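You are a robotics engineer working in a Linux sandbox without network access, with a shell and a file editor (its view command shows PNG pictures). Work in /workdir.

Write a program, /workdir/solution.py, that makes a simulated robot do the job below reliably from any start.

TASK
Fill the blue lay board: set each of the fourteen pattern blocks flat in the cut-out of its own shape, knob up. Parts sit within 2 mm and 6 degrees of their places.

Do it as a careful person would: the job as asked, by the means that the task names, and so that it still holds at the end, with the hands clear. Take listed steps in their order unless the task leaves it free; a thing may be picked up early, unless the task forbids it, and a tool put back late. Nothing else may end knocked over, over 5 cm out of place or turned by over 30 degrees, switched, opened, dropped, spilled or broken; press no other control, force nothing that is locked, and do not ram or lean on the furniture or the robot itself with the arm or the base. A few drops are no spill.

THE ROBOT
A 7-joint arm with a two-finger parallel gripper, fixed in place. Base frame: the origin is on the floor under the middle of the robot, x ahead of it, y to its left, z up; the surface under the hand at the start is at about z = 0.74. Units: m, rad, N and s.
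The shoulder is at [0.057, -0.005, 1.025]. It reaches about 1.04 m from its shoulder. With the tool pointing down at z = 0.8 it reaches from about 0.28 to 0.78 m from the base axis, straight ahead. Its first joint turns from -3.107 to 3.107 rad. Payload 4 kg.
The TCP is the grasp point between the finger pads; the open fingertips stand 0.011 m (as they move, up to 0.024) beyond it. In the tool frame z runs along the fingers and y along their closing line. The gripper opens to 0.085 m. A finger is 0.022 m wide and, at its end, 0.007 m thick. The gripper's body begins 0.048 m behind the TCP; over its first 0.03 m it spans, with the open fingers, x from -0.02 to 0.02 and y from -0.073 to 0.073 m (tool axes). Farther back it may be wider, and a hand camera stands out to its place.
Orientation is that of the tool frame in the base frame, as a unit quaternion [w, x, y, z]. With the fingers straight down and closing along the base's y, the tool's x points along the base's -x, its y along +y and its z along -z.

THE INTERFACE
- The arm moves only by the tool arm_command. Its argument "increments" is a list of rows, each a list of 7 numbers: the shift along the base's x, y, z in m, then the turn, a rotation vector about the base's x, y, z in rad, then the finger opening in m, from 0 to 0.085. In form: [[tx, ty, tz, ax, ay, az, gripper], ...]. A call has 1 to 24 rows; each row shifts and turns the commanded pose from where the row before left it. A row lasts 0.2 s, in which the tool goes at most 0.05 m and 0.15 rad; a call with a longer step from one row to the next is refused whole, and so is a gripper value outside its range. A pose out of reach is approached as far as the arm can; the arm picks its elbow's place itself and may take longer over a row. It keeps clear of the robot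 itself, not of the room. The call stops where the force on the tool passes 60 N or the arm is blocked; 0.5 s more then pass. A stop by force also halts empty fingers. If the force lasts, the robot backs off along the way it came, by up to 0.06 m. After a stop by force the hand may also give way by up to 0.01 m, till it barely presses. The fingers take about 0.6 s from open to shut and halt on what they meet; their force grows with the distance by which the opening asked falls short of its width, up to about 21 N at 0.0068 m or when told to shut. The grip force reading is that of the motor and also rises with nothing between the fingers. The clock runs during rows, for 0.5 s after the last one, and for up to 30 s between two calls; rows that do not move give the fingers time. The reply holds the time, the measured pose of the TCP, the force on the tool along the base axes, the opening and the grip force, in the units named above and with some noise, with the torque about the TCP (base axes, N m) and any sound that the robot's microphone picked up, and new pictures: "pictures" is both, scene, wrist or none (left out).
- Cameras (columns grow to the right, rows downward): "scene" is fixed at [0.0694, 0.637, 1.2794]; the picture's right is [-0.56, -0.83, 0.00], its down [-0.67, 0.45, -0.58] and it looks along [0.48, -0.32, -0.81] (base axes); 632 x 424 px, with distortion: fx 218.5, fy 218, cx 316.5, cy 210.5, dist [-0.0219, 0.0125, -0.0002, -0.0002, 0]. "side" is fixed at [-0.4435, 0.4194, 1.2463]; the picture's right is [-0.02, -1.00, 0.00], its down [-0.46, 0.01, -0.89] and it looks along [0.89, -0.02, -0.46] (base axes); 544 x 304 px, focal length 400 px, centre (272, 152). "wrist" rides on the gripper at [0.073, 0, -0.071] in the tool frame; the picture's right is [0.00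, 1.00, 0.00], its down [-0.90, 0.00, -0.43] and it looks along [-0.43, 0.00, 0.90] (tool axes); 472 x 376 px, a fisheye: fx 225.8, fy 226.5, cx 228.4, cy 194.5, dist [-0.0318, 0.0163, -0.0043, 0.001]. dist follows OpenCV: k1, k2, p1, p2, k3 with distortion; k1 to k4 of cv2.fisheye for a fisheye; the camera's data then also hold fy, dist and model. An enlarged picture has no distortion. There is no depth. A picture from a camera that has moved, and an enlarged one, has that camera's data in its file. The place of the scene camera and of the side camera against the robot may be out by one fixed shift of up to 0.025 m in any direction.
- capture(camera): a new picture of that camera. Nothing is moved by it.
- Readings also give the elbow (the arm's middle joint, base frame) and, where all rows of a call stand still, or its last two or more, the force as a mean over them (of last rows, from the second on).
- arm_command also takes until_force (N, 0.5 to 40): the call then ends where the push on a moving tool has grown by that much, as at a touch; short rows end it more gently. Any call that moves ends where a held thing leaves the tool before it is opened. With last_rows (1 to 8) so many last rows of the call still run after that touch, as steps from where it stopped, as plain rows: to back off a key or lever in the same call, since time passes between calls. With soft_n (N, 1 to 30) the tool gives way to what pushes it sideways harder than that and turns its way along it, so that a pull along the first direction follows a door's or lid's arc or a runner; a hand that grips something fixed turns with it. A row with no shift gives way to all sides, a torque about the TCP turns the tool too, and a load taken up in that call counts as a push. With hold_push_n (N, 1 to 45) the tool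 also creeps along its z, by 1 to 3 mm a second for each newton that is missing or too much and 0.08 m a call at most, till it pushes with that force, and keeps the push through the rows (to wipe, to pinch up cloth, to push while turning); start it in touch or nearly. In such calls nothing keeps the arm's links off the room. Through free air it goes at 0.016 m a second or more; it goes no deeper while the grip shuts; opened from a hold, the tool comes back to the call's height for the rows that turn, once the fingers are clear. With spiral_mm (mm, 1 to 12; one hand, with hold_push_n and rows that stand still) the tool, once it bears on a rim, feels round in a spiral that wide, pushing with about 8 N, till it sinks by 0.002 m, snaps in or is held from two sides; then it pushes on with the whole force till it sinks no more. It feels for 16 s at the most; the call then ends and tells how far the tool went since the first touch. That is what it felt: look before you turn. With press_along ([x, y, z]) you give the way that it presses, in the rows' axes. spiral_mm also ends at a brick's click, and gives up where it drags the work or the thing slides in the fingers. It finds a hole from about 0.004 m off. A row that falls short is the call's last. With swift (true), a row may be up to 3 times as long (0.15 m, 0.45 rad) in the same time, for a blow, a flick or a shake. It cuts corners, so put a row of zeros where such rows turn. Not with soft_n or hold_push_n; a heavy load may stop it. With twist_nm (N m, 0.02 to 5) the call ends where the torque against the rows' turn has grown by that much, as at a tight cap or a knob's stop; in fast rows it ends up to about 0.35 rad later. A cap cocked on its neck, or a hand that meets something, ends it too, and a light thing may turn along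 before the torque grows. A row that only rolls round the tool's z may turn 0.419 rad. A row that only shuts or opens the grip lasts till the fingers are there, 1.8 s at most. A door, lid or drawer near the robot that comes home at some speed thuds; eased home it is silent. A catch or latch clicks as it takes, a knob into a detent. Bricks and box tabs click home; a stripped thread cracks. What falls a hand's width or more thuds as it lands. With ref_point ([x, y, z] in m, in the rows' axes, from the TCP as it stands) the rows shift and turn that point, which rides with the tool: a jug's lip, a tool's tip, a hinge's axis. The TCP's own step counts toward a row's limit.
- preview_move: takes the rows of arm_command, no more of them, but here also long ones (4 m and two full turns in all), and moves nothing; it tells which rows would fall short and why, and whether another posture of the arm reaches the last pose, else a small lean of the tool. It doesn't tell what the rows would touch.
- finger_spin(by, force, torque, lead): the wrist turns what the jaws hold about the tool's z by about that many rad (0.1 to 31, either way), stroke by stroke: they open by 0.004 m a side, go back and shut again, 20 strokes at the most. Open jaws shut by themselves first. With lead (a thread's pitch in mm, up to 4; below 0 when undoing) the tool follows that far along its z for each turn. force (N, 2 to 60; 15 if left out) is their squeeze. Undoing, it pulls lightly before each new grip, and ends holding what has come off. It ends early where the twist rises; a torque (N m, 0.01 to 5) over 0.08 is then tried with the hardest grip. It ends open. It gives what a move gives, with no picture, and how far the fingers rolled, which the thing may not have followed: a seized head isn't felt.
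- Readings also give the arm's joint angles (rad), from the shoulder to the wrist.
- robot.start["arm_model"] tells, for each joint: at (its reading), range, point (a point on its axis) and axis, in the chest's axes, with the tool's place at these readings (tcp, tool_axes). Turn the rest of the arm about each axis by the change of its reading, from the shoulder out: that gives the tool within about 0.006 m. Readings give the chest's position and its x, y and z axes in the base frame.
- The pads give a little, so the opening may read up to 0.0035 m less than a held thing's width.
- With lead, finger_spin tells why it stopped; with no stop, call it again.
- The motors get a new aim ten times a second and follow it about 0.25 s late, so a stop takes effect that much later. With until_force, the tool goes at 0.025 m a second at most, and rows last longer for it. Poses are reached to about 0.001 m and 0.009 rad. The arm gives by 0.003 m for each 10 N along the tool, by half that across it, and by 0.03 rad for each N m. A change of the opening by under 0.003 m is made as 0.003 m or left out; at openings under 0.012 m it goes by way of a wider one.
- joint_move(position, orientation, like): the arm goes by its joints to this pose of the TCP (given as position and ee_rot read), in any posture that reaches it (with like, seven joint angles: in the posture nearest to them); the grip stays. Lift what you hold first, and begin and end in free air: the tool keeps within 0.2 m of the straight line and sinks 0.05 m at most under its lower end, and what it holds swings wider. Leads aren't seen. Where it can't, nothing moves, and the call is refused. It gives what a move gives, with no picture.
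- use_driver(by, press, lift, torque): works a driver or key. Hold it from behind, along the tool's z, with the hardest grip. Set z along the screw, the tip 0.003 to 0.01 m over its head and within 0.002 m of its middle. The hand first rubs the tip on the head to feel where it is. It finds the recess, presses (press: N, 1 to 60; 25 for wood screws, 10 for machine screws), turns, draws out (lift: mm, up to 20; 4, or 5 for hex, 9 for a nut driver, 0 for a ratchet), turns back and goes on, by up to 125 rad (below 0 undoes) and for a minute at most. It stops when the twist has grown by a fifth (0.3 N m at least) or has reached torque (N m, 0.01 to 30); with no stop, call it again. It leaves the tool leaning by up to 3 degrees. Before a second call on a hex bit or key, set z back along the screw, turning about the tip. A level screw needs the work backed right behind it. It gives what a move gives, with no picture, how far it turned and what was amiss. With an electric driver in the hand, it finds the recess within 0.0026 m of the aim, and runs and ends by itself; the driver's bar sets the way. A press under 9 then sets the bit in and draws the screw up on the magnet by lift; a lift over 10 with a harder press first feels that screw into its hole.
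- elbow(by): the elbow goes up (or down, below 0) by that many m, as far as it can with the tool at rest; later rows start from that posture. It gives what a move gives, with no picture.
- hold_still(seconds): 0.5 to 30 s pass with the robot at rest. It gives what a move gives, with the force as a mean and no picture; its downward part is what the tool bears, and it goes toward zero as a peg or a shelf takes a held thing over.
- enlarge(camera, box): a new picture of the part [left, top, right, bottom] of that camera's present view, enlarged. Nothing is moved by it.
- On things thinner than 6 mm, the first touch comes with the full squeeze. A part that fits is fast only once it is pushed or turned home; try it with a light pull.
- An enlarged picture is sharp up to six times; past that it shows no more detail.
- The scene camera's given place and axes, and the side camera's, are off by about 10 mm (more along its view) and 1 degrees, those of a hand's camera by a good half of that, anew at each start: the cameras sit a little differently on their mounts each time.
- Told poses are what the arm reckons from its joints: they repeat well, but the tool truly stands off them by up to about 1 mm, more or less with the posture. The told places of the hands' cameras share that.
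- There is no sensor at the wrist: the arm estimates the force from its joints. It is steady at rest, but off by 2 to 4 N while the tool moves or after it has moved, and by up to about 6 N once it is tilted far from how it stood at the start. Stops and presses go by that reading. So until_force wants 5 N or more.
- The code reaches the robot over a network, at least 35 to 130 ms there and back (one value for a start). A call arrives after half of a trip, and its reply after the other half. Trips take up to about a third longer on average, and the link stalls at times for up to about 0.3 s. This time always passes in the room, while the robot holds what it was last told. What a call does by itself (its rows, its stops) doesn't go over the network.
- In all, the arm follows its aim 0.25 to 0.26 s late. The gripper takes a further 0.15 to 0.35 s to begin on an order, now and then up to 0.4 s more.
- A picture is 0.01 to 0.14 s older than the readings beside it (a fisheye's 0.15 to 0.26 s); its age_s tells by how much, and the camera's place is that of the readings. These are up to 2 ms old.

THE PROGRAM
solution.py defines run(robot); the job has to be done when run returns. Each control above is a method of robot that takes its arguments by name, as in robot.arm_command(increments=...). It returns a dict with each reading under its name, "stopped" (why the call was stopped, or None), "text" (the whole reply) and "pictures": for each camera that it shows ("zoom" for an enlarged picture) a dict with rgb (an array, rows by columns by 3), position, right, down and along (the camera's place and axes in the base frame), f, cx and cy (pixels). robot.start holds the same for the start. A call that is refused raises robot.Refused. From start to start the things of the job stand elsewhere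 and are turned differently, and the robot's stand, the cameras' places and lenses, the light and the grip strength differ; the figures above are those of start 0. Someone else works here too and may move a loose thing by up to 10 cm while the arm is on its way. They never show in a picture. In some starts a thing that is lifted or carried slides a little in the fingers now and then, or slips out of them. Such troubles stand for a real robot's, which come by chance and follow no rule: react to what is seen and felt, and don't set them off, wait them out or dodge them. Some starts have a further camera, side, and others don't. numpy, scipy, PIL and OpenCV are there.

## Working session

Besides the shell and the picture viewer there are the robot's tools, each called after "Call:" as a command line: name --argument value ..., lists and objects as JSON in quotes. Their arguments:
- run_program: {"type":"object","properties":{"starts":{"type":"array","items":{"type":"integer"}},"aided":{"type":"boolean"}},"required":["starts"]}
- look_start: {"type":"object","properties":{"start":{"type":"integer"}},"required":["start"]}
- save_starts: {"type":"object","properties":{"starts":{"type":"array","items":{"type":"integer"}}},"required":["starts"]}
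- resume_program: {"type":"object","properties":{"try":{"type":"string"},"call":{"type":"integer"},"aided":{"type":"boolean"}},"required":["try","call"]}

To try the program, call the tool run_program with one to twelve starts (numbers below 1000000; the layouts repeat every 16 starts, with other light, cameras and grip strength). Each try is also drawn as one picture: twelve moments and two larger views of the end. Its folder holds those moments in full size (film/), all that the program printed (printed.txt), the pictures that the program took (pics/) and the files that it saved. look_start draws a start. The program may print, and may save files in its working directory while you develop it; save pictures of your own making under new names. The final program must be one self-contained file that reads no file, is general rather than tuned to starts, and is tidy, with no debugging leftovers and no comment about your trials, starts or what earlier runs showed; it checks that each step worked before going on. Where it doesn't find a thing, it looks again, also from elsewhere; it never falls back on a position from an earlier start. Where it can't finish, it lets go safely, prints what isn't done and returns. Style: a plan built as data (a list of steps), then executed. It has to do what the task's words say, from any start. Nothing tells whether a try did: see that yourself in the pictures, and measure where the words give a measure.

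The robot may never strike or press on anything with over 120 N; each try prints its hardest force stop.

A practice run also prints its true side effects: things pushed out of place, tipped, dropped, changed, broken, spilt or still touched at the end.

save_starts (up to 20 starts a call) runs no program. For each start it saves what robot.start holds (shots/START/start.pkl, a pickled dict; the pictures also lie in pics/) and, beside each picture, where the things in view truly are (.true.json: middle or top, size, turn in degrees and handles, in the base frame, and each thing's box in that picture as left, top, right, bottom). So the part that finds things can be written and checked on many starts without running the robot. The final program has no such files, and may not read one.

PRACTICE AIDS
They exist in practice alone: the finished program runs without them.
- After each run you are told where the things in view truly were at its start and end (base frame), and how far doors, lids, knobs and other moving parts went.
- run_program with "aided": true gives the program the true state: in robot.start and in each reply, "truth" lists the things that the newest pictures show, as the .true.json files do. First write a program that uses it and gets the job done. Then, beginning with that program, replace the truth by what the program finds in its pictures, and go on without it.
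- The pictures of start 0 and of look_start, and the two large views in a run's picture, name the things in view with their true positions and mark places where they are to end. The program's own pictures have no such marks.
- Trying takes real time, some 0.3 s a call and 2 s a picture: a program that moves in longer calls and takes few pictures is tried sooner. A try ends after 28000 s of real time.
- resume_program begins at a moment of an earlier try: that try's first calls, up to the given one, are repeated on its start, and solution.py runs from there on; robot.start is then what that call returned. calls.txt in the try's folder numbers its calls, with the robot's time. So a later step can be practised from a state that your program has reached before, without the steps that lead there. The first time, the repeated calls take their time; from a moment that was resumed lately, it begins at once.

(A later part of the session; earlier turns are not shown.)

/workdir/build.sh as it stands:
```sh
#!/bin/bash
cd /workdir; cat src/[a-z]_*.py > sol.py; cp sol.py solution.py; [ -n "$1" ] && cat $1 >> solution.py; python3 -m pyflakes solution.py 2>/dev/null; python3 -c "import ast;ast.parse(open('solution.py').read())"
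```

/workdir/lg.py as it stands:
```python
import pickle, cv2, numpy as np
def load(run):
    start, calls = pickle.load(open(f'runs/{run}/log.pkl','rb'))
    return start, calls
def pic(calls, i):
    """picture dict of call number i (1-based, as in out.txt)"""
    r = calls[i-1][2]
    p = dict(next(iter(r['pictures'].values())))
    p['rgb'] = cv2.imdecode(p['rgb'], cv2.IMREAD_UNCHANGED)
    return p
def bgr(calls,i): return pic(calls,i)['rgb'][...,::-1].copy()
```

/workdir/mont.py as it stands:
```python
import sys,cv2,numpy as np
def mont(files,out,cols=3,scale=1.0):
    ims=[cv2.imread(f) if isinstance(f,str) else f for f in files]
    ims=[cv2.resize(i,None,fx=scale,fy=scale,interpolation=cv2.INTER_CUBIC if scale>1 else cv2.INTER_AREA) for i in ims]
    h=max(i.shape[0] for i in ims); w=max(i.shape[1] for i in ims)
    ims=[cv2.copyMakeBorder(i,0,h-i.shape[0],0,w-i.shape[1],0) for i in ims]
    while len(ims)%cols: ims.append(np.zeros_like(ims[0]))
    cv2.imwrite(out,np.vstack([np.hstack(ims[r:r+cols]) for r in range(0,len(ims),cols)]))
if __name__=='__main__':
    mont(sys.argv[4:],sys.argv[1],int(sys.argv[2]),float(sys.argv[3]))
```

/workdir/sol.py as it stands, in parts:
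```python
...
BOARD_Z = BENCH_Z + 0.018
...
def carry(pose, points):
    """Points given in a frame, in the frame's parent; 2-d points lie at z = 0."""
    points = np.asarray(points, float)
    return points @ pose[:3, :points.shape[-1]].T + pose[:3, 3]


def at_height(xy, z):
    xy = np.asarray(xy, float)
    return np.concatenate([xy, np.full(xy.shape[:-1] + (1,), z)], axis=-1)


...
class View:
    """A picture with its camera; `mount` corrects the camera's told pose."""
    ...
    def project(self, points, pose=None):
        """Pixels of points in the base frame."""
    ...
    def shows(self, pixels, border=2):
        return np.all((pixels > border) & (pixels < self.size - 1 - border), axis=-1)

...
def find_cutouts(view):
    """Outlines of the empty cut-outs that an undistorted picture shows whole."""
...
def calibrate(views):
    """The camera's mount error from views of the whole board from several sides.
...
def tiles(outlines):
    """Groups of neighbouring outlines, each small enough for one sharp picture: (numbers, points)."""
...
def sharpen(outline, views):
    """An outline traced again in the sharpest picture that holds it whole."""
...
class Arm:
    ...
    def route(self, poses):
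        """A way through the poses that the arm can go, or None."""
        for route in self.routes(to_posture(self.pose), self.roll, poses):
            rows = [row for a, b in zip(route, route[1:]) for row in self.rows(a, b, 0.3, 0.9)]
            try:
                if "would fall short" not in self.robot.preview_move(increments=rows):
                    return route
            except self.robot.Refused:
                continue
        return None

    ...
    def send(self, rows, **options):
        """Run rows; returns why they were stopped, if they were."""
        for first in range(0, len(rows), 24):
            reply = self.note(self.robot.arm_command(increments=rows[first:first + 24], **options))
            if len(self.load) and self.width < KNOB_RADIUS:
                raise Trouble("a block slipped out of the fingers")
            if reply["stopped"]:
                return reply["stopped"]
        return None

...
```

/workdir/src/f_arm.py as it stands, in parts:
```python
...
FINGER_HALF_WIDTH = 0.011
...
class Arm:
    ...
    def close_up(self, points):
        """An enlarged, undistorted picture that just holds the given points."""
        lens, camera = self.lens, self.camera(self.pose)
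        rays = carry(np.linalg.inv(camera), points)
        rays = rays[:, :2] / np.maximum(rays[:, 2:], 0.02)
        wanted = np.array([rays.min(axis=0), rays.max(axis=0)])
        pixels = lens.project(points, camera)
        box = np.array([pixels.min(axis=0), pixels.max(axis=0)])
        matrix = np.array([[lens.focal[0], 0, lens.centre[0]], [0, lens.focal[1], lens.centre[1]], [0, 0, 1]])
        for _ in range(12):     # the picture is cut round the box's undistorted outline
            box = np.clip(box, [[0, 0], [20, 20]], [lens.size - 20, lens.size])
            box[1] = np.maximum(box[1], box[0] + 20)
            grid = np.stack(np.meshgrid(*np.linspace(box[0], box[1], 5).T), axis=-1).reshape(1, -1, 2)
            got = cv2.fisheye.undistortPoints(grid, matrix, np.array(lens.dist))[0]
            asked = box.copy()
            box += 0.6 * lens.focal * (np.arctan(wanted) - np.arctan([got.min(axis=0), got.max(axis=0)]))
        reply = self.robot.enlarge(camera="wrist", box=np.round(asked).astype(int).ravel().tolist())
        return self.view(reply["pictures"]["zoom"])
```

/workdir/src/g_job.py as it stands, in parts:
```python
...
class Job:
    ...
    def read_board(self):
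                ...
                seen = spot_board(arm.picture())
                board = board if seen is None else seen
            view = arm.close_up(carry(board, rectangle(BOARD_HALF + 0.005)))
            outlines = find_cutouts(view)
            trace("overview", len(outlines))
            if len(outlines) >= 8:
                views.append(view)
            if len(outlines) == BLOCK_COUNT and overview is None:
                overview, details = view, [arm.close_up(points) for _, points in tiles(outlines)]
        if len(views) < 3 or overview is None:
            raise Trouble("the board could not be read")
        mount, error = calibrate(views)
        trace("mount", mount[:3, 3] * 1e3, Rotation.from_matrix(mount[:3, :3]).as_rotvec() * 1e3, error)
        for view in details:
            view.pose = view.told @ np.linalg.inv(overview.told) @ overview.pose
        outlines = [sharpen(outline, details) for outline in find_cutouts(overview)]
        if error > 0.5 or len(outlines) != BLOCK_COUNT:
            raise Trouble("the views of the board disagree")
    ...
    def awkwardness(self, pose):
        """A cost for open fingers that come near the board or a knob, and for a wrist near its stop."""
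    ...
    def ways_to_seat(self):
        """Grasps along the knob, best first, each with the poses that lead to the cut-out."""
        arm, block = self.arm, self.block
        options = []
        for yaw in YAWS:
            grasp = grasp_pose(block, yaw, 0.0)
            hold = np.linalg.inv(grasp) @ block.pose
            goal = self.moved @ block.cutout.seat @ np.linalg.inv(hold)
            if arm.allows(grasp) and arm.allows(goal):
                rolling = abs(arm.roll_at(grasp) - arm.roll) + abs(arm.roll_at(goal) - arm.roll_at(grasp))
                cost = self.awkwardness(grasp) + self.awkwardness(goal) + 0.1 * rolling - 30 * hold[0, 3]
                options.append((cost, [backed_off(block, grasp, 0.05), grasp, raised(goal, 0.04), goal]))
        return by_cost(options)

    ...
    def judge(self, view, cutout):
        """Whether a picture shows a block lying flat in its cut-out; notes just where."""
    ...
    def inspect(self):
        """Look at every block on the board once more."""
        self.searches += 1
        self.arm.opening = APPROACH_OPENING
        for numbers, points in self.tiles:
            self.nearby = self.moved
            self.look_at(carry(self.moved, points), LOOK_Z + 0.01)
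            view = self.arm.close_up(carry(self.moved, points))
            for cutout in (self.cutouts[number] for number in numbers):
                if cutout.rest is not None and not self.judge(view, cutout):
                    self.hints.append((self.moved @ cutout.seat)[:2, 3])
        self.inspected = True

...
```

Call:
run_program --starts '[7,9,11]' --aided true

```text
start 7: the program ran to its end; ended at 1997 s after 2243 calls; force stops 0; side effects: none; picture: runs/007_start7/film.png
truly, at the start (base frame, m): skirt block middle [0.712, -0.276, 0.753], turned 114.0 degrees; skirt block middle [0.516, 0.322, 0.753], turned -94.0 degrees; bodice block middle [0.484, -0.388, 0.753], turned -90.0 degrees; bodice block middle [0.465, 0.556, 0.753], turned -107.0 degrees; bodice block middle [0.649, 0.38, 0.753], turned -77.0 degrees; bodice block middle [0.447, -0.087, 0.753], turned 81.0 degrees; sleeve block middle [0.451, 0.195, 0.753], turned -128.0 degrees; sleeve block middle [0.603, -0.449, 0.753], turned 77.0 degrees; yoke block middle [0.779, 0.274, 0.753], turned -94.0 degrees; collar block middle [0.543, -0.306, 0.753], turned -93.0 degrees; facing block middle [0.455, 0.399, 0.753], turned 77.0 degrees; pocket block middle [0.447, -0.173, 0.753], turned -55.0 degrees; cuff block middle [0.706, -0.367, 0.753], turned 158.0 degrees; cuff block middle [0.752, 0.494, 0.753], turned -7.0 degrees; lay board middle [0.625, 0.052, 0.749], turned -90.0 degrees
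truly, at the end (base frame, m): skirt block middle [0.585, 0.17, 0.767], turned -90.0 degrees; skirt block middle [0.584, 0.105, 0.767], turned 90.0 degrees; bodice block middle [0.691, 0.179, 0.767], turned -90.0 degrees; bodice block middle [0.691, 0.12, 0.767], turned -90.0 degrees; bodice block middle [0.692, 0.061, 0.767], turned -90.0 degrees; bodice block middle [0.692, 0.002, 0.767], turned -90.0 degrees; sleeve block middle [0.617, 0.029, 0.767], turned -89.0 degrees; sleeve block middle [0.671, -0.068, 0.767], turned -90.0 degrees; yoke block middle [0.718, -0.067, 0.767], turned -90.0 degrees; collar block middle [0.569, 0.03, 0.767], turned -89.0 degrees; facing block middle [0.614, -0.036, 0.767], turned -90.0 degrees; pocket block middle [0.615, -0.085, 0.767], turned -90.0 degrees; cuff block middle [0.534, 0.041, 0.767], turned -90.0 degrees; cuff block middle [0.569, -0.049, 0.767], turned -90.0 degrees; lay board middle [0.626, 0.051, 0.749], turned -90.0 degrees
pick: the fingers did not close on a knob
identify: no block where one was expected
identify: no block where one was expected
check: a block does not lie flat in its cut-out
check: a block does not lie flat in its cut-out
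check: a block does not lie flat in its cut-out
check: a block does not lie flat in its cut-out
check: a block does not lie flat in its cut-out
check: a block does not lie flat in its cut-out
check: a block does not lie flat in its cut-out
check: a block does not lie flat in its cut-out
Not done: no block lies flat in the cut-outs at [[0.613, 0.031]].

start 9: the program ran to its end; ended at 662 s after 547 calls; force stops 0; side effects: none; picture: runs/007_start9/film.png
truly, at the start (base frame, m): skirt block middle [0.635, 0.236, 0.753], turned -28.0 degrees; skirt block middle [0.128, 0.652, 0.753], turned 148.0 degrees; bodice block middle [0.593, 0.011, 0.753], turned -151.0 degrees; bodice block middle [0.263, 0.744, 0.753], turned -119.0 degrees; bodice block middle [0.423, 0.618, 0.753], turned 51.0 degrees; bodice block middle [0.512, 0.094, 0.753], turned -18.0 degrees; sleeve block middle [0.252, 0.586, 0.753], turned -107.0 degrees; sleeve block middle [0.732, -0.056, 0.753], turned 174.0 degrees; yoke block middle [0.378, 0.712, 0.753], turned -46.0 degrees; collar block middle [0.649, 0.079, 0.753], turned -17.0 degrees; facing block middle [0.197, 0.504, 0.753], turned 12.0 degrees; pocket block middle [0.784, 0.129, 0.753], turned 129.0 degrees; cuff block middle [0.703, 0.328, 0.753], turned -40.0 degrees; cuff block middle [0.045, 0.695, 0.753], turned 164.0 degrees; lay board middle [0.441, 0.373, 0.749], turned -45.0 degrees
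truly, at the end (base frame, m): skirt block middle [0.327, 0.428, 0.767], turned -45.0 degrees; skirt block middle [0.372, 0.381, 0.767], turned 135.0 degrees; bodice block middle [0.397, 0.51, 0.767], turned -45.0 degrees; bodice block middle [0.439, 0.467, 0.767], turned -45.0 degrees; bodice block middle [0.481, 0.426, 0.767], turned -45.0 degrees; bodice block middle [0.522, 0.385, 0.767], turned -45.0 degrees; sleeve block middle [0.449, 0.352, 0.767], turned -45.0 degrees; sleeve block middle [0.557, 0.32, 0.767], turned -45.0 degrees; yoke block middle [0.59, 0.354, 0.767], turned -45.0 degrees; collar block middle [0.415, 0.317, 0.767], turned -45.0 degrees; facing block middle [0.495, 0.304, 0.767], turned -45.0 degrees; pocket block middle [0.53, 0.27, 0.767], turned -45.0 degrees; cuff block middle [0.471, 0.262, 0.767], turned -45.0 degrees; cuff block middle [0.383, 0.301, 0.767], turned -45.0 degrees; lay board middle [0.441, 0.373, 0.749], turned -45.0 degrees
pick: a block was moved
identify: no block where one was expected
All 14 blocks lie in their cut-outs.

start 11: the program ran to its end; ended at 566 s after 496 calls; force stops 0; side effects: none; picture: runs/007_start11/film.png
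truly, at the start (base frame, m): skirt block middle [0.391, -0.346, 0.753], turned 97.0 degrees; skirt block middle [0.293, -0.054, 0.753], turned -179.0 degrees; bodice block middle [0.297, -0.18, 0.753], turned -157.0 degrees; bodice block middle [0.572, 0.354, 0.753], turned -94.0 degrees; bodice block middle [0.518, 0.144, 0.753], turned -66.0 degrees; bodice block middle [0.482, -0.452, 0.753], turned -152.0 degrees; sleeve block middle [0.413, 0.257, 0.753], turned -175.0 degrees; sleeve block middle [0.641, -0.357, 0.753], turned -88.0 degrees; yoke block middle [0.453, 0.422, 0.753], turned -87.0 degrees; collar block middle [0.607, -0.466, 0.753], turned 71.0 degrees; facing block middle [0.292, 0.261, 0.753], turned -82.0 degrees; pocket block middle [0.529, -0.326, 0.753], turned 101.0 degrees; cuff block middle [0.646, -0.138, 0.753], turned 158.0 degrees; cuff block middle [0.396, 0.156, 0.753], turned -20.0 degrees; lay board middle [0.475, -0.098, 0.749], turned -90.0 degrees
truly, at the end (base frame, m): skirt block middle [0.435, 0.021, 0.767], turned -90.0 degrees; skirt block middle [0.433, -0.044, 0.767], turned 90.0 degrees; bodice block middle [0.541, 0.03, 0.767], turned -90.0 degrees; bodice block middle [0.541, -0.029, 0.767], turned -90.0 degrees; bodice block middle [0.542, -0.089, 0.767], turned -90.0 degrees; bodice block middle [0.541, -0.147, 0.767], turned -90.0 degrees; sleeve block middle [0.52, -0.217, 0.767], turned -90.0 degrees; sleeve block middle [0.466, -0.119, 0.767], turned -90.0 degrees; yoke block middle [0.567, -0.217, 0.767], turned -90.0 degrees; collar block middle [0.419, -0.119, 0.767], turned -90.0 degrees; facing block middle [0.465, -0.185, 0.767], turned -90.0 degrees; pocket block middle [0.465, -0.234, 0.767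], turned -90.0 degrees; cuff block middle [0.419, -0.198, 0.767], turned -90.0 degrees; cuff block middle [0.384, -0.108, 0.767], turned -90.0 degrees; lay board middle [0.475, -0.098, 0.749], turned -90.0 degrees
bring_over: a block slipped out of the fingers
while putting a block aside: a block slipped out of the fingers
All 14 blocks lie in their cut-outs.
```

```bash
cd /workdir && grep -v "  board\|  held\|grip\|lowered None\|overview" runs/007_start7/out.txt | cut -c1-130 | head -110
```

```text
 26 mount [-0.27  8.3  -6.99] [ 2.22  2.05 -8.85] 0.05310886201352168
 26 bench [0.625, 0.0525] -1.5707963267948968 [0.6166, 0.052] -1.581784928926727
 47 spots 14 [[0.654, 0.377], [0.545, -0.307], [0.716, -0.275], [0.607, -0.448], [0.492, 0.315], [0.482, -0.384], [0.459, 0.554], 
 51 identify [0.654, 0.3773] 0 1.0 [0.6463, 0.3826, 0.7474] 0.0
 55 pre-grasp 0.99 [-0.53 -0.14  0.03]
 58 TROUBLE pick the fingers did not close on a knob
 64 follow [0. 0.] 5.960464477539063e-08
 84 spots 16 [[0.608, -0.45], [0.596, 0.395], [0.716, -0.273], [0.568, 0.317], [0.546, -0.309], [0.482, -0.386], [0.459, 0.554], [
 88 identify [0.6076, -0.4498] 5 1.0 [0.6067, -0.4499, 0.7467] 0.0
 92 pre-grasp 0.99 [-0.59  0.03  0.06]
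107 judge 5 1.0 misfit 0.44 proud -0.20
111 identify [0.5965, 0.3946] 0 1.0 [0.5959, 0.3921, 0.7468] 0.0
115 pre-grasp 1.0 [-0.64  0.48  0.44]
131 judge 0 1.0 misfit 0.73 proud -0.17
135 identify [0.7157, -0.2729] 9 1.0 [0.7171, -0.2733, 0.7468] 0.0
136 fetch 9.984179363579146 [0.7313, -0.2638, 0.7749] [0.639, -0.2075, 0.774]
139 pre-grasp 1.0 [-0.71  0.01  0.34]
152 identify [0.6252, -0.2174] 9 1.0 [0.6271, -0.2173, 0.747] 0.0
156 pre-grasp 1.0 [-0.24  0.24  0.46]
171 judge 9 1.0 misfit 0.48 proud 0.22
175 identify [0.5677, 0.3169] 10 0.42 [0.5602, 0.3234, 0.7918] 34.6
175 TROUBLE identify no block where one was expected
179 identify [0.5457, -0.3094] 11 0.89 [0.5436, -0.3056, 0.7459] 0.0
183 pre-grasp 0.97 [ 0.34 -0.07  0.44]
197 judge 11 0.97 misfit 0.56 proud -0.59
201 identify [0.4824, -0.3861] 4 1.0 [0.4792, -0.3853, 0.747] 0.0
206 pre-grasp 1.0 [-0.38  0.24  0.39]
220 judge 4 0.99 misfit 0.24 proud -0.10
224 identify [0.4588, 0.5535] 3 1.0 [0.4599, 0.5552, 0.7469] 0.0
228 pre-grasp 1.0 [-0.34  0.13  0.49]
244 judge 3 0.99 misfit 0.63 proud -0.18
248 identify [0.4927, 0.3142] 7 1.0 [0.5114, 0.3223, 0.7465] 0.1
252 pre-grasp 1.0 [-0.61 -0.34  0.87]
267 judge 7 1.0 misfit 0.65 proud 0.30
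271 identify [0.4593, 0.4015] 8 1.0 [0.4564, 0.3984, 0.7457] 0.0
276 pre-grasp 0.96 [-0.19 -0.45  0.16]
295 judge 8 0.98 misfit 0.97 proud -0.68
299 identify [0.4551, -0.1719] 10 1.0 [0.4495, -0.1717, 0.7464] 0.0
303 pre-grasp 0.99 [0.16 1.17 0.36]
317 judge 10 0.98 misfit 0.07 proud -0.35
321 identify [0.4528, 0.1958] 6 0.99 [0.4487, 0.1977, 0.7485] 0.1
325 pre-grasp 0.97 [ 0.12 -0.18 -0.02]
339 judge 6 0.98 misfit 0.76 proud 1.69
343 identify [0.4527, -0.0828] 1 1.0 [0.4506, -0.0847, 0.7465] 0.0
347 pre-grasp 0.99 [-0.17  0.3   0.56]
362 judge 1 1.0 misfit 0.91 proud -0.25
366 identify [0.6458, 0.3825] 2 0.0 [0.6299, 0.3502, 0.8073] 36.1
366 TROUBLE identify no block where one was expected
370 identify [0.7076, -0.3697] 13 0.95 [0.7086, -0.3675, 0.7464] 0.0
371 fetch 9.995713644514392 [0.7036, -0.3654, 0.7744] [0.59, -0.3055, 0.774]
374 pre-grasp 1.0 [-1.08  0.09  0.33]
387 identify [0.5952, -0.3085] 13 1.0 [0.5967, -0.3085, 0.7463] 0.0
391 pre-grasp 1.0 [-0.44  0.    0.52]
405 judge 13 0.97 misfit 0.49 proud -0.21
409 identify [0.7464, 0.4933] 12 0.83 [0.7521, 0.4945, 0.7473] 0.7
410 fetch 29.501717447898073 [0.7467, 0.4899, 0.7762] [0.5002, 0.407, 0.7748]
413 pre-grasp 0.99 [-3.17 -1.02 -1.46]
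426 identify [0.5056, 0.4129] 12 1.0 [0.5063, 0.413, 0.7459] 0.0
430 pre-grasp 0.98 [-0.24 -0.4   0.57]
444 judge 12 0.99 misfit 0.70 proud -0.62
448 identify [0.7734, 0.2648] 2 1.0 [0.7777, 0.2748, 0.7463] 0.0
449 fetch 15.009243221428202 [0.7755, 0.2547, 0.7749] [0.5104, 0.3931, 0.7745]
452 pre-grasp 0.98 [-1.2  -0.73  0.35]
465 identify [0.5062, 0.4132] 2 1.0 [0.507, 0.4139, 0.7465] 0.0
469 pre-grasp 0.98 [-0.37 -0.53  0.67]
483 judge 2 0.99 misfit 0.62 proud -0.25
487 follow [0. 0.] 5.960464477539063e-08
491 judge 9 1.0 misfit 0.66 proud 0.47
495 judge 7 1.0 misfit 0.54 proud 0.71
499 judge 1 1.0 misfit 0.86 proud 0.17
499 judge 0 0.99 misfit 0.69 proud 0.33
503 judge 3 0.99 misfit 0.55 proud -0.22
503 judge 4 1.0 misfit 0.25 proud 0.37
507 judge 5 1.0 misfit 0.41 proud -0.19
507 judge 2 0.99 misfit 0.65 proud 0.02
507 judge 10 0.99 misfit 0.46 proud -0.26
511 judge 13 1.0 misfit 0.50 proud 0.09
515 judge 6 0.97 misfit 0.69 proud 2.44
515 judge 11 0.95 misfit 0.77 proud -0.82
515 judge 12 1.0 misfit 1.03 proud -0.75
515 judge 8 1.0 misfit 0.91 proud -1.22
519 follow [0. 0.] 5.960464477539063e-08
543 spots 1 [[0.614, 0.027]]
547 identify [0.6143, 0.0266] 6 0.98 [0.6137, 0.0317, 0.7625] 2.8
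551 pre-grasp 0.97 [-0.34 -0.13 -0.12]
565 judge 6 0.99 misfit 0.56 proud 1.79
569 follow [0. 0.] 0.0
573 judge 9 1.0 misfit 0.51 proud 0.54
577 judge 7 1.0 misfit 0.68 proud 0.27
581 judge 1 1.0 misfit 0.91 proud 0.04
581 judge 0 1.0 misfit 0.68 proud 0.19
585 judge 3 1.0 misfit 0.65 proud 0.02
585 judge 4 1.0 misfit 0.25 proud 0.28
589 judge 5 1.0 misfit 0.38 proud -0.19
589 judge 2 0.99 misfit 0.66 proud 0.04
589 judge 10 0.99 misfit 0.50 proud -0.31
593 judge 13 0.99 misfit 0.48 proud 0.08
597 judge 6 0.96 misfit 0.96 proud 3.16
597 judge 11 0.94 misfit 0.83 proud -0.42
597 judge 12 1.0 misfit 0.96 proud -0.37
597 judge 8 0.99 misfit 0.89 proud -0.52
601 follow [0. 0.] 5.960464477539063e-08
625 spots 1 [[0.612, 0.028]]
629 identify [0.6123, 0.028] 6 0.98 [0.6136, 0.0312, 0.7622] 2.8
633 pre-grasp 0.97 [-0.36  0.06  0.29]
649 judge 6 0.99 misfit 0.17 proud 1.93
653 follow [0. 0.] 5.960464477539063e-08
657 judge 9 1.0 misfit 0.53 proud 0.58
661 judge 7 1.0 misfit 0.70 proud 0.39
665 judge 1 1.0 misfit 0.90 proud 0.06
```

```bash
cd /workdir && cat > rd.py <<'EOF'
"""Replay the board reading of a logged run offline."""
from lg import *
import sol; from sol import *
np.set_printoptions(precision=2, suppress=True, linewidth=200)
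def reading(run):
    start,calls=load(run)
    n=int([l for l in open(f'runs/{run}/out.txt') if ' mount ' in l][0].split()[0])
    ov=[int(l.split()[0]) for l in open(f'runs/{run}/out.txt') if ' overview ' in l]
    de=[i+1 for i,c in enumerate(calls[:n]) if c[0]=='enlarge' and i+1 not in ov]
    views={i:View(pic(calls,i)) for i in ov}; det=[View(pic(calls,i)) for i in de]
    o=views[de[0]-1]
    good=[v for v in views.values() if len(find_cutouts(v))>=8]
    mount,err=calibrate(good)
    for v in det: v.pose=v.told@np.linalg.inv(o.told)@o.pose
    return calls,mount,o,det,good
EOF
cat > t13.py <<'EOF'
from rd import *
from mont import mont
calls,mount,o,det,good=reading('007_start7')
outs=[sharpen(x,det) for x in find_cutouts(o)]
ims=[]
for k in (6,8):
  P=at_height(outs[k].points,BOARD_Z)
  for v in sorted(det,key=lambda v:-v.focal[0]):
    if v.shows(v.project(P),7).all():
        px=v.project(P); lo=(px.min(0)-15).clip(0).astype(int); hi=(px.max(0)+15).astype(int)
        im=cv2.resize(v.rgb[lo[1]:hi[1],lo[0]:hi[0],::-1].astype(np.uint8),None,fx=3,fy=3,interpolation=cv2.INTER_CUBIC)
        for p in px[::2]: cv2.circle(im,tuple(np.round((p-lo+.5)*3-.5).astype(int)),1,(0,255,0),-1)
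        ims.append(im); print(k,v.focal); break
  else: print(k,'no tile')
ims.append(o.rgb[...,::-1].astype(np.uint8))
mont(ims,'v/a.png',3)
EOF
python3 t13.py
```

```text
6 no tile
8 [903.2 903.2]
```

View /workdir/v/a.png

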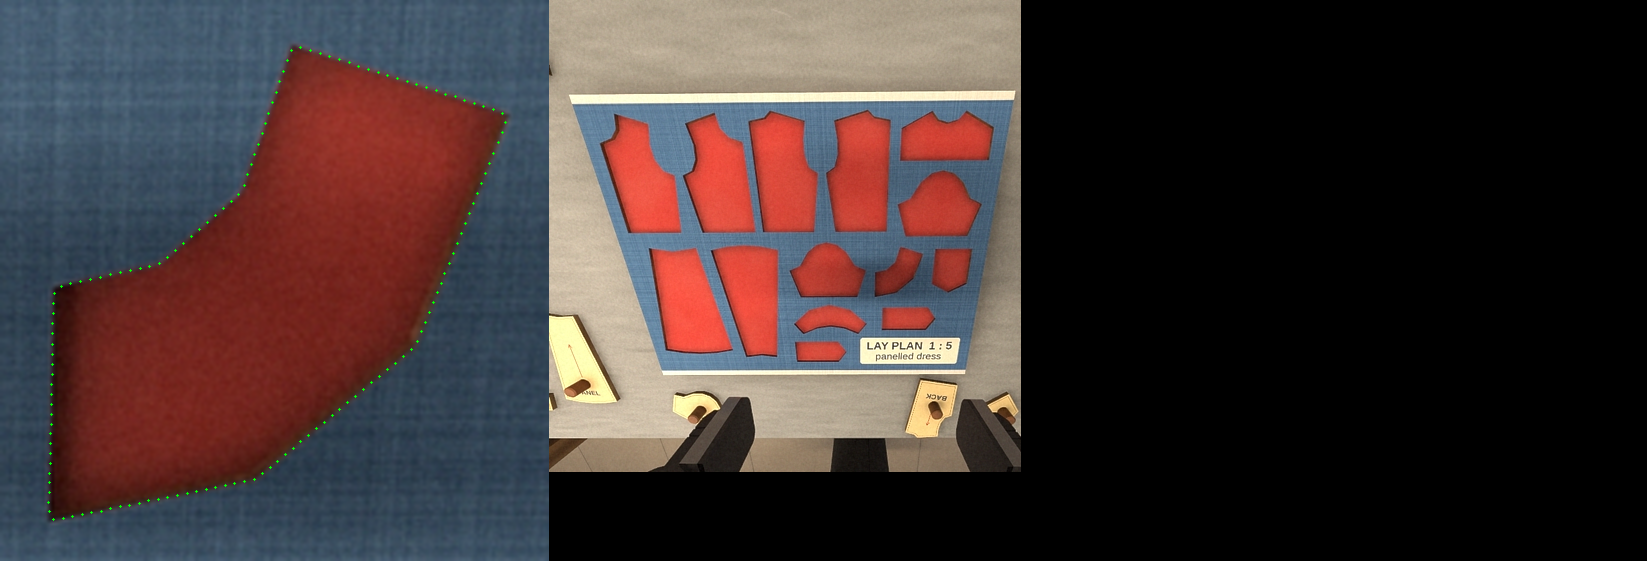

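```bash
cd /workdir && cat > t14.py <<'EOF'
from rd import *
calls,mount,o,det,good=reading('007_start7')
outs=find_cutouts(o)
i0=[i for i,c in enumerate(calls) if c[0]=='enlarge'][1:7]
for (nums,P),v,i in zip(tiles(outs),det,i0):
    px=v.project(P); print(nums,px.min(0),px.max(0),v.size,v.focal[0],calls[i][1],v.centre)
print(o.told[:3,:3], det[0].told[:3,:3])
EOF
python3 t14.py
```

```text
[np.int64(9)] [ 8.66 52.14] [319.51 437.85] [472 472] 948.1 {'camera': 'wrist', 'box': [189, 35, 361, 232]} [713.7 438.9]
[np.int64(7)] [324.62 428.29] [539.71 764.61] [472 472] 786.2 {'camera': 'wrist', 'box': [69, 52, 329, 213]} [736.8 757.4]
[np.int64(1), np.int64(0)] [58.96 11.91] [420.89 331.49] [472 472] 663.2 {'camera': 'wrist', 'box': [90, 115, 172, 195]} [324.4 606.9]
[np.int64(4), np.int64(3)] [-598.33   18.67] [-199.57  339.48] [472 472] 680.1 {'camera': 'wrist', 'box': [82, 53, 159, 107]} [ 24.7 620. ]
[np.int64(5), np.int64(2), np.int64(10)] [ 324.37 -391.21] [666.82 224.49] [472 472] 903.2 {'camera': 'wrist', 'box': [157, 34, 254, 149]} [212.2 415.7]
[[-0.02 -0.9  -0.43]
 [-1.    0.01  0.01]
 [-0.    0.43 -0.9 ]] [[-0.02 -0.9  -0.43]
 [-1.    0.01  0.01]
 [-0.    0.43 -0.9 ]]
```

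```bash
cd /workdir && cat > t14.py <<'EOF'
from rd import *
calls,mount,o,det,good=reading('007_start7')
for v in det+[o]: v.pose=v.told
outs=find_cutouts(o)
for (nums,P),v in zip(tiles(outs),det):
    px=v.project(P); print([int(n) for n in nums],px.min(0),px.max(0),v.focal[0],v.centre)
print([c[1]['box'] for c in calls[:26] if c[0]=='enlarge'])
EOF
python3 t14.py; head -7 runs/007_start7/out.txt
```

```text
[9, 7] [ 8.22 40.85] [476.75 447.5 ] 948.1 [713.7 438.9]
[4, 3] [13.05 60.22] [478.22 433.84] 786.2 [736.8 757.4]
[1, 0, 6] [58.67 11.85] [421.42 478.63] 663.2 [324.4 606.9]
[5, 2, 10] [107.86  10.57] [368.61 475.78] 680.1 [ 24.7 620. ]
[11, 12, 8, 13] [ 3.22 44.1 ] [474.99 440.39] 903.2 [212.2 415.7]
[[99, 22, 332, 241], [189, 35, 361, 232], [69, 52, 329, 213], [90, 115, 172, 195], [82, 53, 159, 107], [157, 34, 254, 149], [254, 37, 315, 146], [179, 107, 288, 199], [144, 31, 382, 180], [167, 33, 343, 235]]
  5 overview 13
  9 overview 13
 13 overview 14
 22 overview 14
 26 overview 14
 26 mount [-0.27  8.3  -6.99] [ 2.22  2.05 -8.85] 0.05310886201352168
 26 bench [0.625, 0.0525] -1.5707963267948968 [0.6166, 0.052] -1.581784928926727
```

```bash
cd /workdir && grep -n -B8 -A14 "slipped" runs/007_start11/out.txt | cut -c1-190; grep "TROUBLE\|weak\|hidden\|fetch\|STOPPED\|SOUND\|lowered [^N]" runs/007_start9/out.txt runs/007_start11/out.txt | cut -c1-200; python3 - <<'EOF'
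from lg import *
s,c=load('007_start11')
for i,x in enumerate(c):
    if isinstance(x[2],dict) and x[2].get('stopped') and x[0]=='arm_command':
        print(i+1, x[2]['text'][:330].replace('\n',' | '), len(x[1]['increments']))
EOF
```

```text
95-206   board 277 303 [-0.14  1.1   1.42] [-2.77  2.3   0.27]
96-206   held 1.0 [ 0.21 -0.21 -0.03] [-0.08 -0.16  0.17] misfit 0.40 knob [ 0.21 -0.59 26.88] tilt 0.1
97-209   board 279 318 [-0.28  0.9   1.13] [-2.8   2.37 -0.14]
98-209 judge 8 1.0 misfit 0.36 proud -0.23
99-213 identify [0.3943, -0.3445] 5 1.0 [0.394, -0.3458, 0.7465] 0.1
100-218 pre-grasp 1.0 [ 0.42 -0.13 -0.04]
101-221 grip 0.0127
102-224 STOPPED stopped in row 5: the held thing left the tool; the commanded pose is now the measured one
103:224 TROUBLE bring_over a block slipped out of the fingers
104-230 follow [0. 0.] 0.0014999806880950928
105-250 spots 7 [[0.404, -0.312], [0.302, -0.179], [0.296, 0.26], [0.297, -0.035], [0.604, -0.471], [0.634, -0.358], [0.642, -0.14]]
106-254 identify [0.4041, -0.3117] 5 1.0 [0.4029, -0.3112, 0.7463] 0.0
107-258 pre-grasp 1.0 [-0.24 -0.    0.48]
108-261 grip 0.0127
109-266   board 263 265 [ 0.2  -0.64  0.91] [-0.79  0.28  0.47]
110-266   held 1.0 [-1.46 -0.87 36.79] [-0.23 -0.06 -0.24] misfit 1.90 knob [-1.39  0.71 26.05] tilt 0.1
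111-268   board 182 197 [ 0.16 -0.56  1.44] [-1.02  0.28  1.  ]
112-268   held 1.0 [-0.4  -0.22  5.74] [-0.23 -0.06 -0.26] misfit 0.69 knob [-1.59  0.66 25.87] tilt 0.1
113-269 lowered None
114-270   board 135 135 [ 0.34 -0.4   1.35] [-1.06  0.53  0.78]
115-270   held 1.0 [ 0.4   0.13 -0.02] [0.36 0.02 0.09] misfit 0.48 knob [-1.52  0.67 26.28] tilt 0.2
116-273   board 242 243 [ 0.15 -0.38  1.12] [-1.03 -0.03  0.57]
117-273 judge 5 1.0 misfit 0.50 proud -0.18
runs/007_start9/out.txt: 78 TROUBLE pick a block was moved
runs/007_start9/out.txt:264 TROUBLE identify no block where one was expected
runs/007_start9/out.txt:269 fetch 9.999209485767274 [0.7808, 0.13, 0.7743] [0.6731, 0.0988, 0.774]
runs/007_start9/out.txt:309 fetch 14.971144850054861 [0.2509, 0.7433, 0.7752] [0.223, 0.5843, 0.7745]
runs/007_start9/out.txt:352 fetch 9.997615872168218 [0.7012, 0.325, 0.7745] [0.6313, 0.2194, 0.774]
runs/007_start9/out.txt:379   weak 0.83
runs/007_start9/out.txt:381   weak 0.81
runs/007_start9/out.txt:383   weak 0.83
runs/007_start9/out.txt:391 fetch 9.914015552787266 [0.4271, 0.6116, 0.7746] [0.2954, 0.5616, 0.774]
runs/007_start9/out.txt:433 fetch 20.00858609018066 [0.3828, 0.6959, 0.7761] [0.2992, 0.5492, 0.7748]
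runs/007_start9/out.txt:461   weak 0.75
runs/007_start11/out.txt:224 STOPPED stopped in row 5: the held thing left the tool; the commanded pose is now the measured one
runs/007_start11/out.txt:224 TROUBLE bring_over a block slipped out of the fingers
runs/007_start11/out.txt:344 fetch 10.015752792583344 [0.6025, -0.4629, 0.774] [0.4988, -0.4247, 0.774]
runs/007_start11/out.txt:384 fetch 15.004198696169155 [0.6378, -0.3619, 0.775] [0.5337, -0.3735, 0.7745]
runs/007_start11/out.txt:425 fetch 15.000595020079396 [0.6421, -0.1362, 0.7749] [0.5298, -0.334, 0.7745]
224 clock: 247.0 | position: [0.4119, -0.2838, 0.8247] | ee_rot: [-0.001, -0.699, 0.715, 0.0] | wrist_force: [-0.2, 0.0, 1.3] | wrist_torque: [-0.07, -0.13, 0.16] | opening: 0.0 | grasp_force: 29.0 | joint angles: [-0.871, 0.639, -0.284, 1.791, 0.251, 0.749, -1.14] | elbow: [0.2161, -0.1941, 1.3638] | joints allow a turn about the tool's z of: [3.142 24
```

```bash
cd /workdir && sed -n '/^37[0-9]/p;/^38[0-9]/p;/^45[5-9]/p;/^46[0-9]/p' runs/007_start9/out.txt | grep -v "  board" | cut -c1-150; python3 -c "
from lg import *; from mont import mont
s,c=load('007_start9')
mont([bgr(c,i) for i in (379,383,461)],'v/a.png',3)"
```

```text
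372 pre-grasp 0.99 [0.09 0.34 0.28]
375 grip 0.0128
379   weak 0.83
379   held 0.83 [-0.66 -1.13 36.74] [-0.08  0.24 -0.33] misfit 1.46 knob [ 0.47  0.25 26.24] tilt 0.2
381   weak 0.81
381   held 0.81 [0.63 0.18 6.15] [-0.04  0.22  0.19] misfit 0.73 knob [ 0.79  0.23 26.22] tilt 0.2
382 lowered None
383   weak 0.83
383   held 0.83 [-0.21 -0.1  -0.15] [ 0.22 -0.48  0.11] misfit 0.29 knob [ 1.06  0.51 26.3 ] tilt 0.2
386 judge 10 1.0 misfit 0.44 proud -0.46
457 grip 0.0128
461   weak 0.75
461   held 0.99 [ 0.2  -0.71 40.86] [ 2.52  3.36 -0.43] misfit 0.87 knob [-0.6  -1.22 25.02] tilt 5.7
463   held 0.99 [0.22 0.04 5.93] [-0.19 -0.17 -0.14] misfit 0.30 knob [-0.35 -1.46 25.09] tilt 5.7
464 lowered None
465   held 0.99 [ 0.32  0.29 -0.2 ] [-0.14 -0.02  0.26] misfit 0.60 knob [-0.27 -0.85 25.1 ] tilt 5.8
468 judge 11 1.0 misfit 0.70 proud -0.26
```

View /workdir/v/a.png

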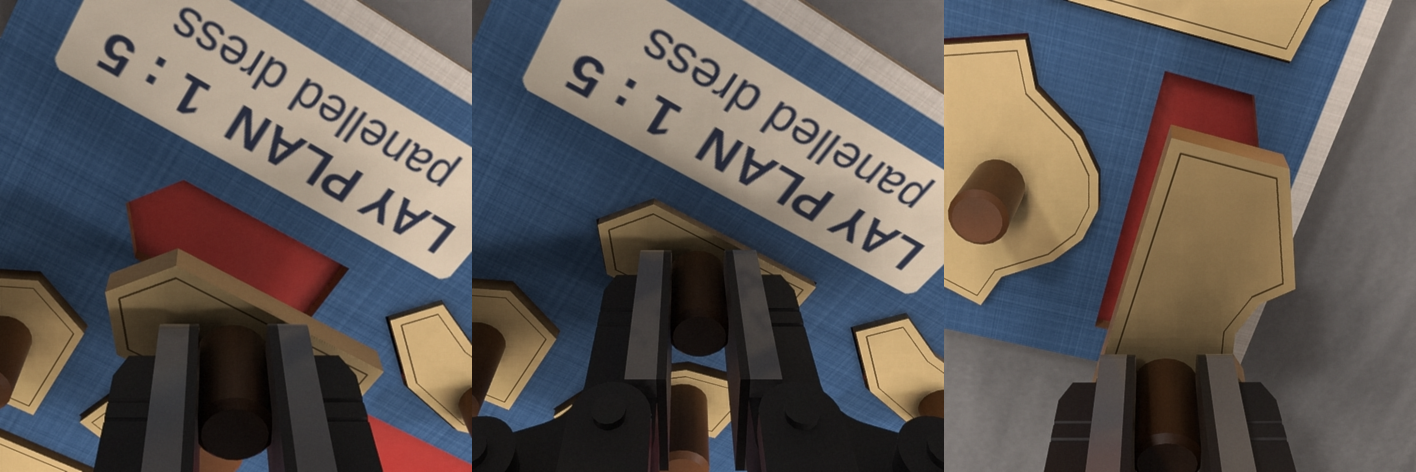

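```bash
cd /workdir && python3 - <<'EOF'
def sub(path, old, new):
    s=open(path).read(); assert s.count(old)==1,(path,old,s.count(old)); open(path,'w').write(s.replace(old,new))
G='src/g_job.py'
sub(G,'''                overview, details = view, [arm.close_up(points) for _, points in tiles(outlines)]
''','''                overview = view
                details = [arm.close_up(at_height(outline.points + 0.008 * outline.normals, BOARD_Z))
                           for outline in outlines]
''')
sub(G,'''                cost = self.awkwardness(grasp) + self.awkwardness(goal) + 0.1 * rolling - 30 * hold[0, 3]
''','''                in_view = np.mean(carry(hold, block.cutout.seam)[:, 0] > FINGER_HALF_WIDTH)
                cost = self.awkwardness(grasp) + self.awkwardness(goal) + 0.1 * rolling - 2.5 * np.sqrt(in_view)
''')
sub(G,'''                if cutout.rest is not None and not self.judge(view, cutout):
''','''                if cutout.rest is not None and not self.judge(view, cutout):
                    cutout.failures += 1
''')
sub('src/f_arm.py','''box=np.round(asked).astype(int).ravel().tolist())''','''box=asked.astype(int).ravel().tolist())''')
sub('src/f_arm.py','''        reply = self.robot.enlarge(''','''        asked = np.clip(asked + [[-3], [4]], 0, lens.size)
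        reply = self.robot.enlarge(''')
EOF
./build.sh dbg.py
cat > an.py <<'EOF'
import sys,glob,re,numpy as np
for d in sorted(sum([glob.glob(f'runs/{a}*') for a in sys.argv[1:]],[])):
    try: L=open(d+'/out.txt').read().split('\n')
    except Exception: continue
    J=np.array([[float(x) for x in m.groups()] for l in L if (m:=re.search(r'judge \d+ (\S+) misfit (\S+) proud (\S+)',l))]).reshape(-1,3)
    H=[float(m[1]) for l in L if (m:=re.search(r'held (\S+)',l)) and 'knob' in l]
    I=[float(m[1]) for l in L if (m:=re.search(r'identify \[.*?\] \d+ (\S+)',l))]
    c=lambda w:sum(w in l for l in L)
    print(d[5:],'| ov',[int(l.split()[-1]) for l in L if ' overview ' in l],'| spots',[int(l.split()[2]) for l in L if ' spots ' in l],'| lowered',c(' lowered'),'rim',c(' lowered')-c('lowered None'),'fetch',c(' fetch '),'weak',c(' weak'),'hid',c('board hidden'),
      '| judge n%d s>%.2f m<%.2f p %.1f..%.1f'%(len(J),J[:,0].min(),J[:,1].max(),J[:,2].min(),J[:,2].max()) if len(J) else '', '| held>%.2f'%min(H,default=0),'id',sorted(I)[:3], [l for l in L if 'real s' in l][-1:] )
    for l in L:
        if any(w in l for w in ('TROUBLE','REFUSED','Error','SOUND')) or ('STOPPED' in l and 'left the tool' not in l): print('    ',l[:170])
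EOF
python3 an.py 007_start9 007_start11
```

```text
007_start11 | ov [14, 14, 14, 14, 14] | spots [14, 7] | lowered 14 rim 0 fetch 3 weak 0 hid 0 | judge n28 s>0.98 m<0.91 p -0.7..0.3 | held>0.98 id [0.88, 0.9, 0.94] ['496 real s 478 cpu 37']
     224 TROUBLE bring_over a block slipped out of the fingers
007_start9 | ov [14, 14, 14, 12, 14] | spots [14, 13, 1] | lowered 14 rim 0 fetch 5 weak 4 hid 0 | judge n28 s>0.95 m<0.90 p -1.2..0.4 | held>0.81 id [0.0, 0.85, 0.92] ['547 real s 577 cpu 97']
      78 TROUBLE pick a block was moved
     264 TROUBLE identify no block where one was expected
```

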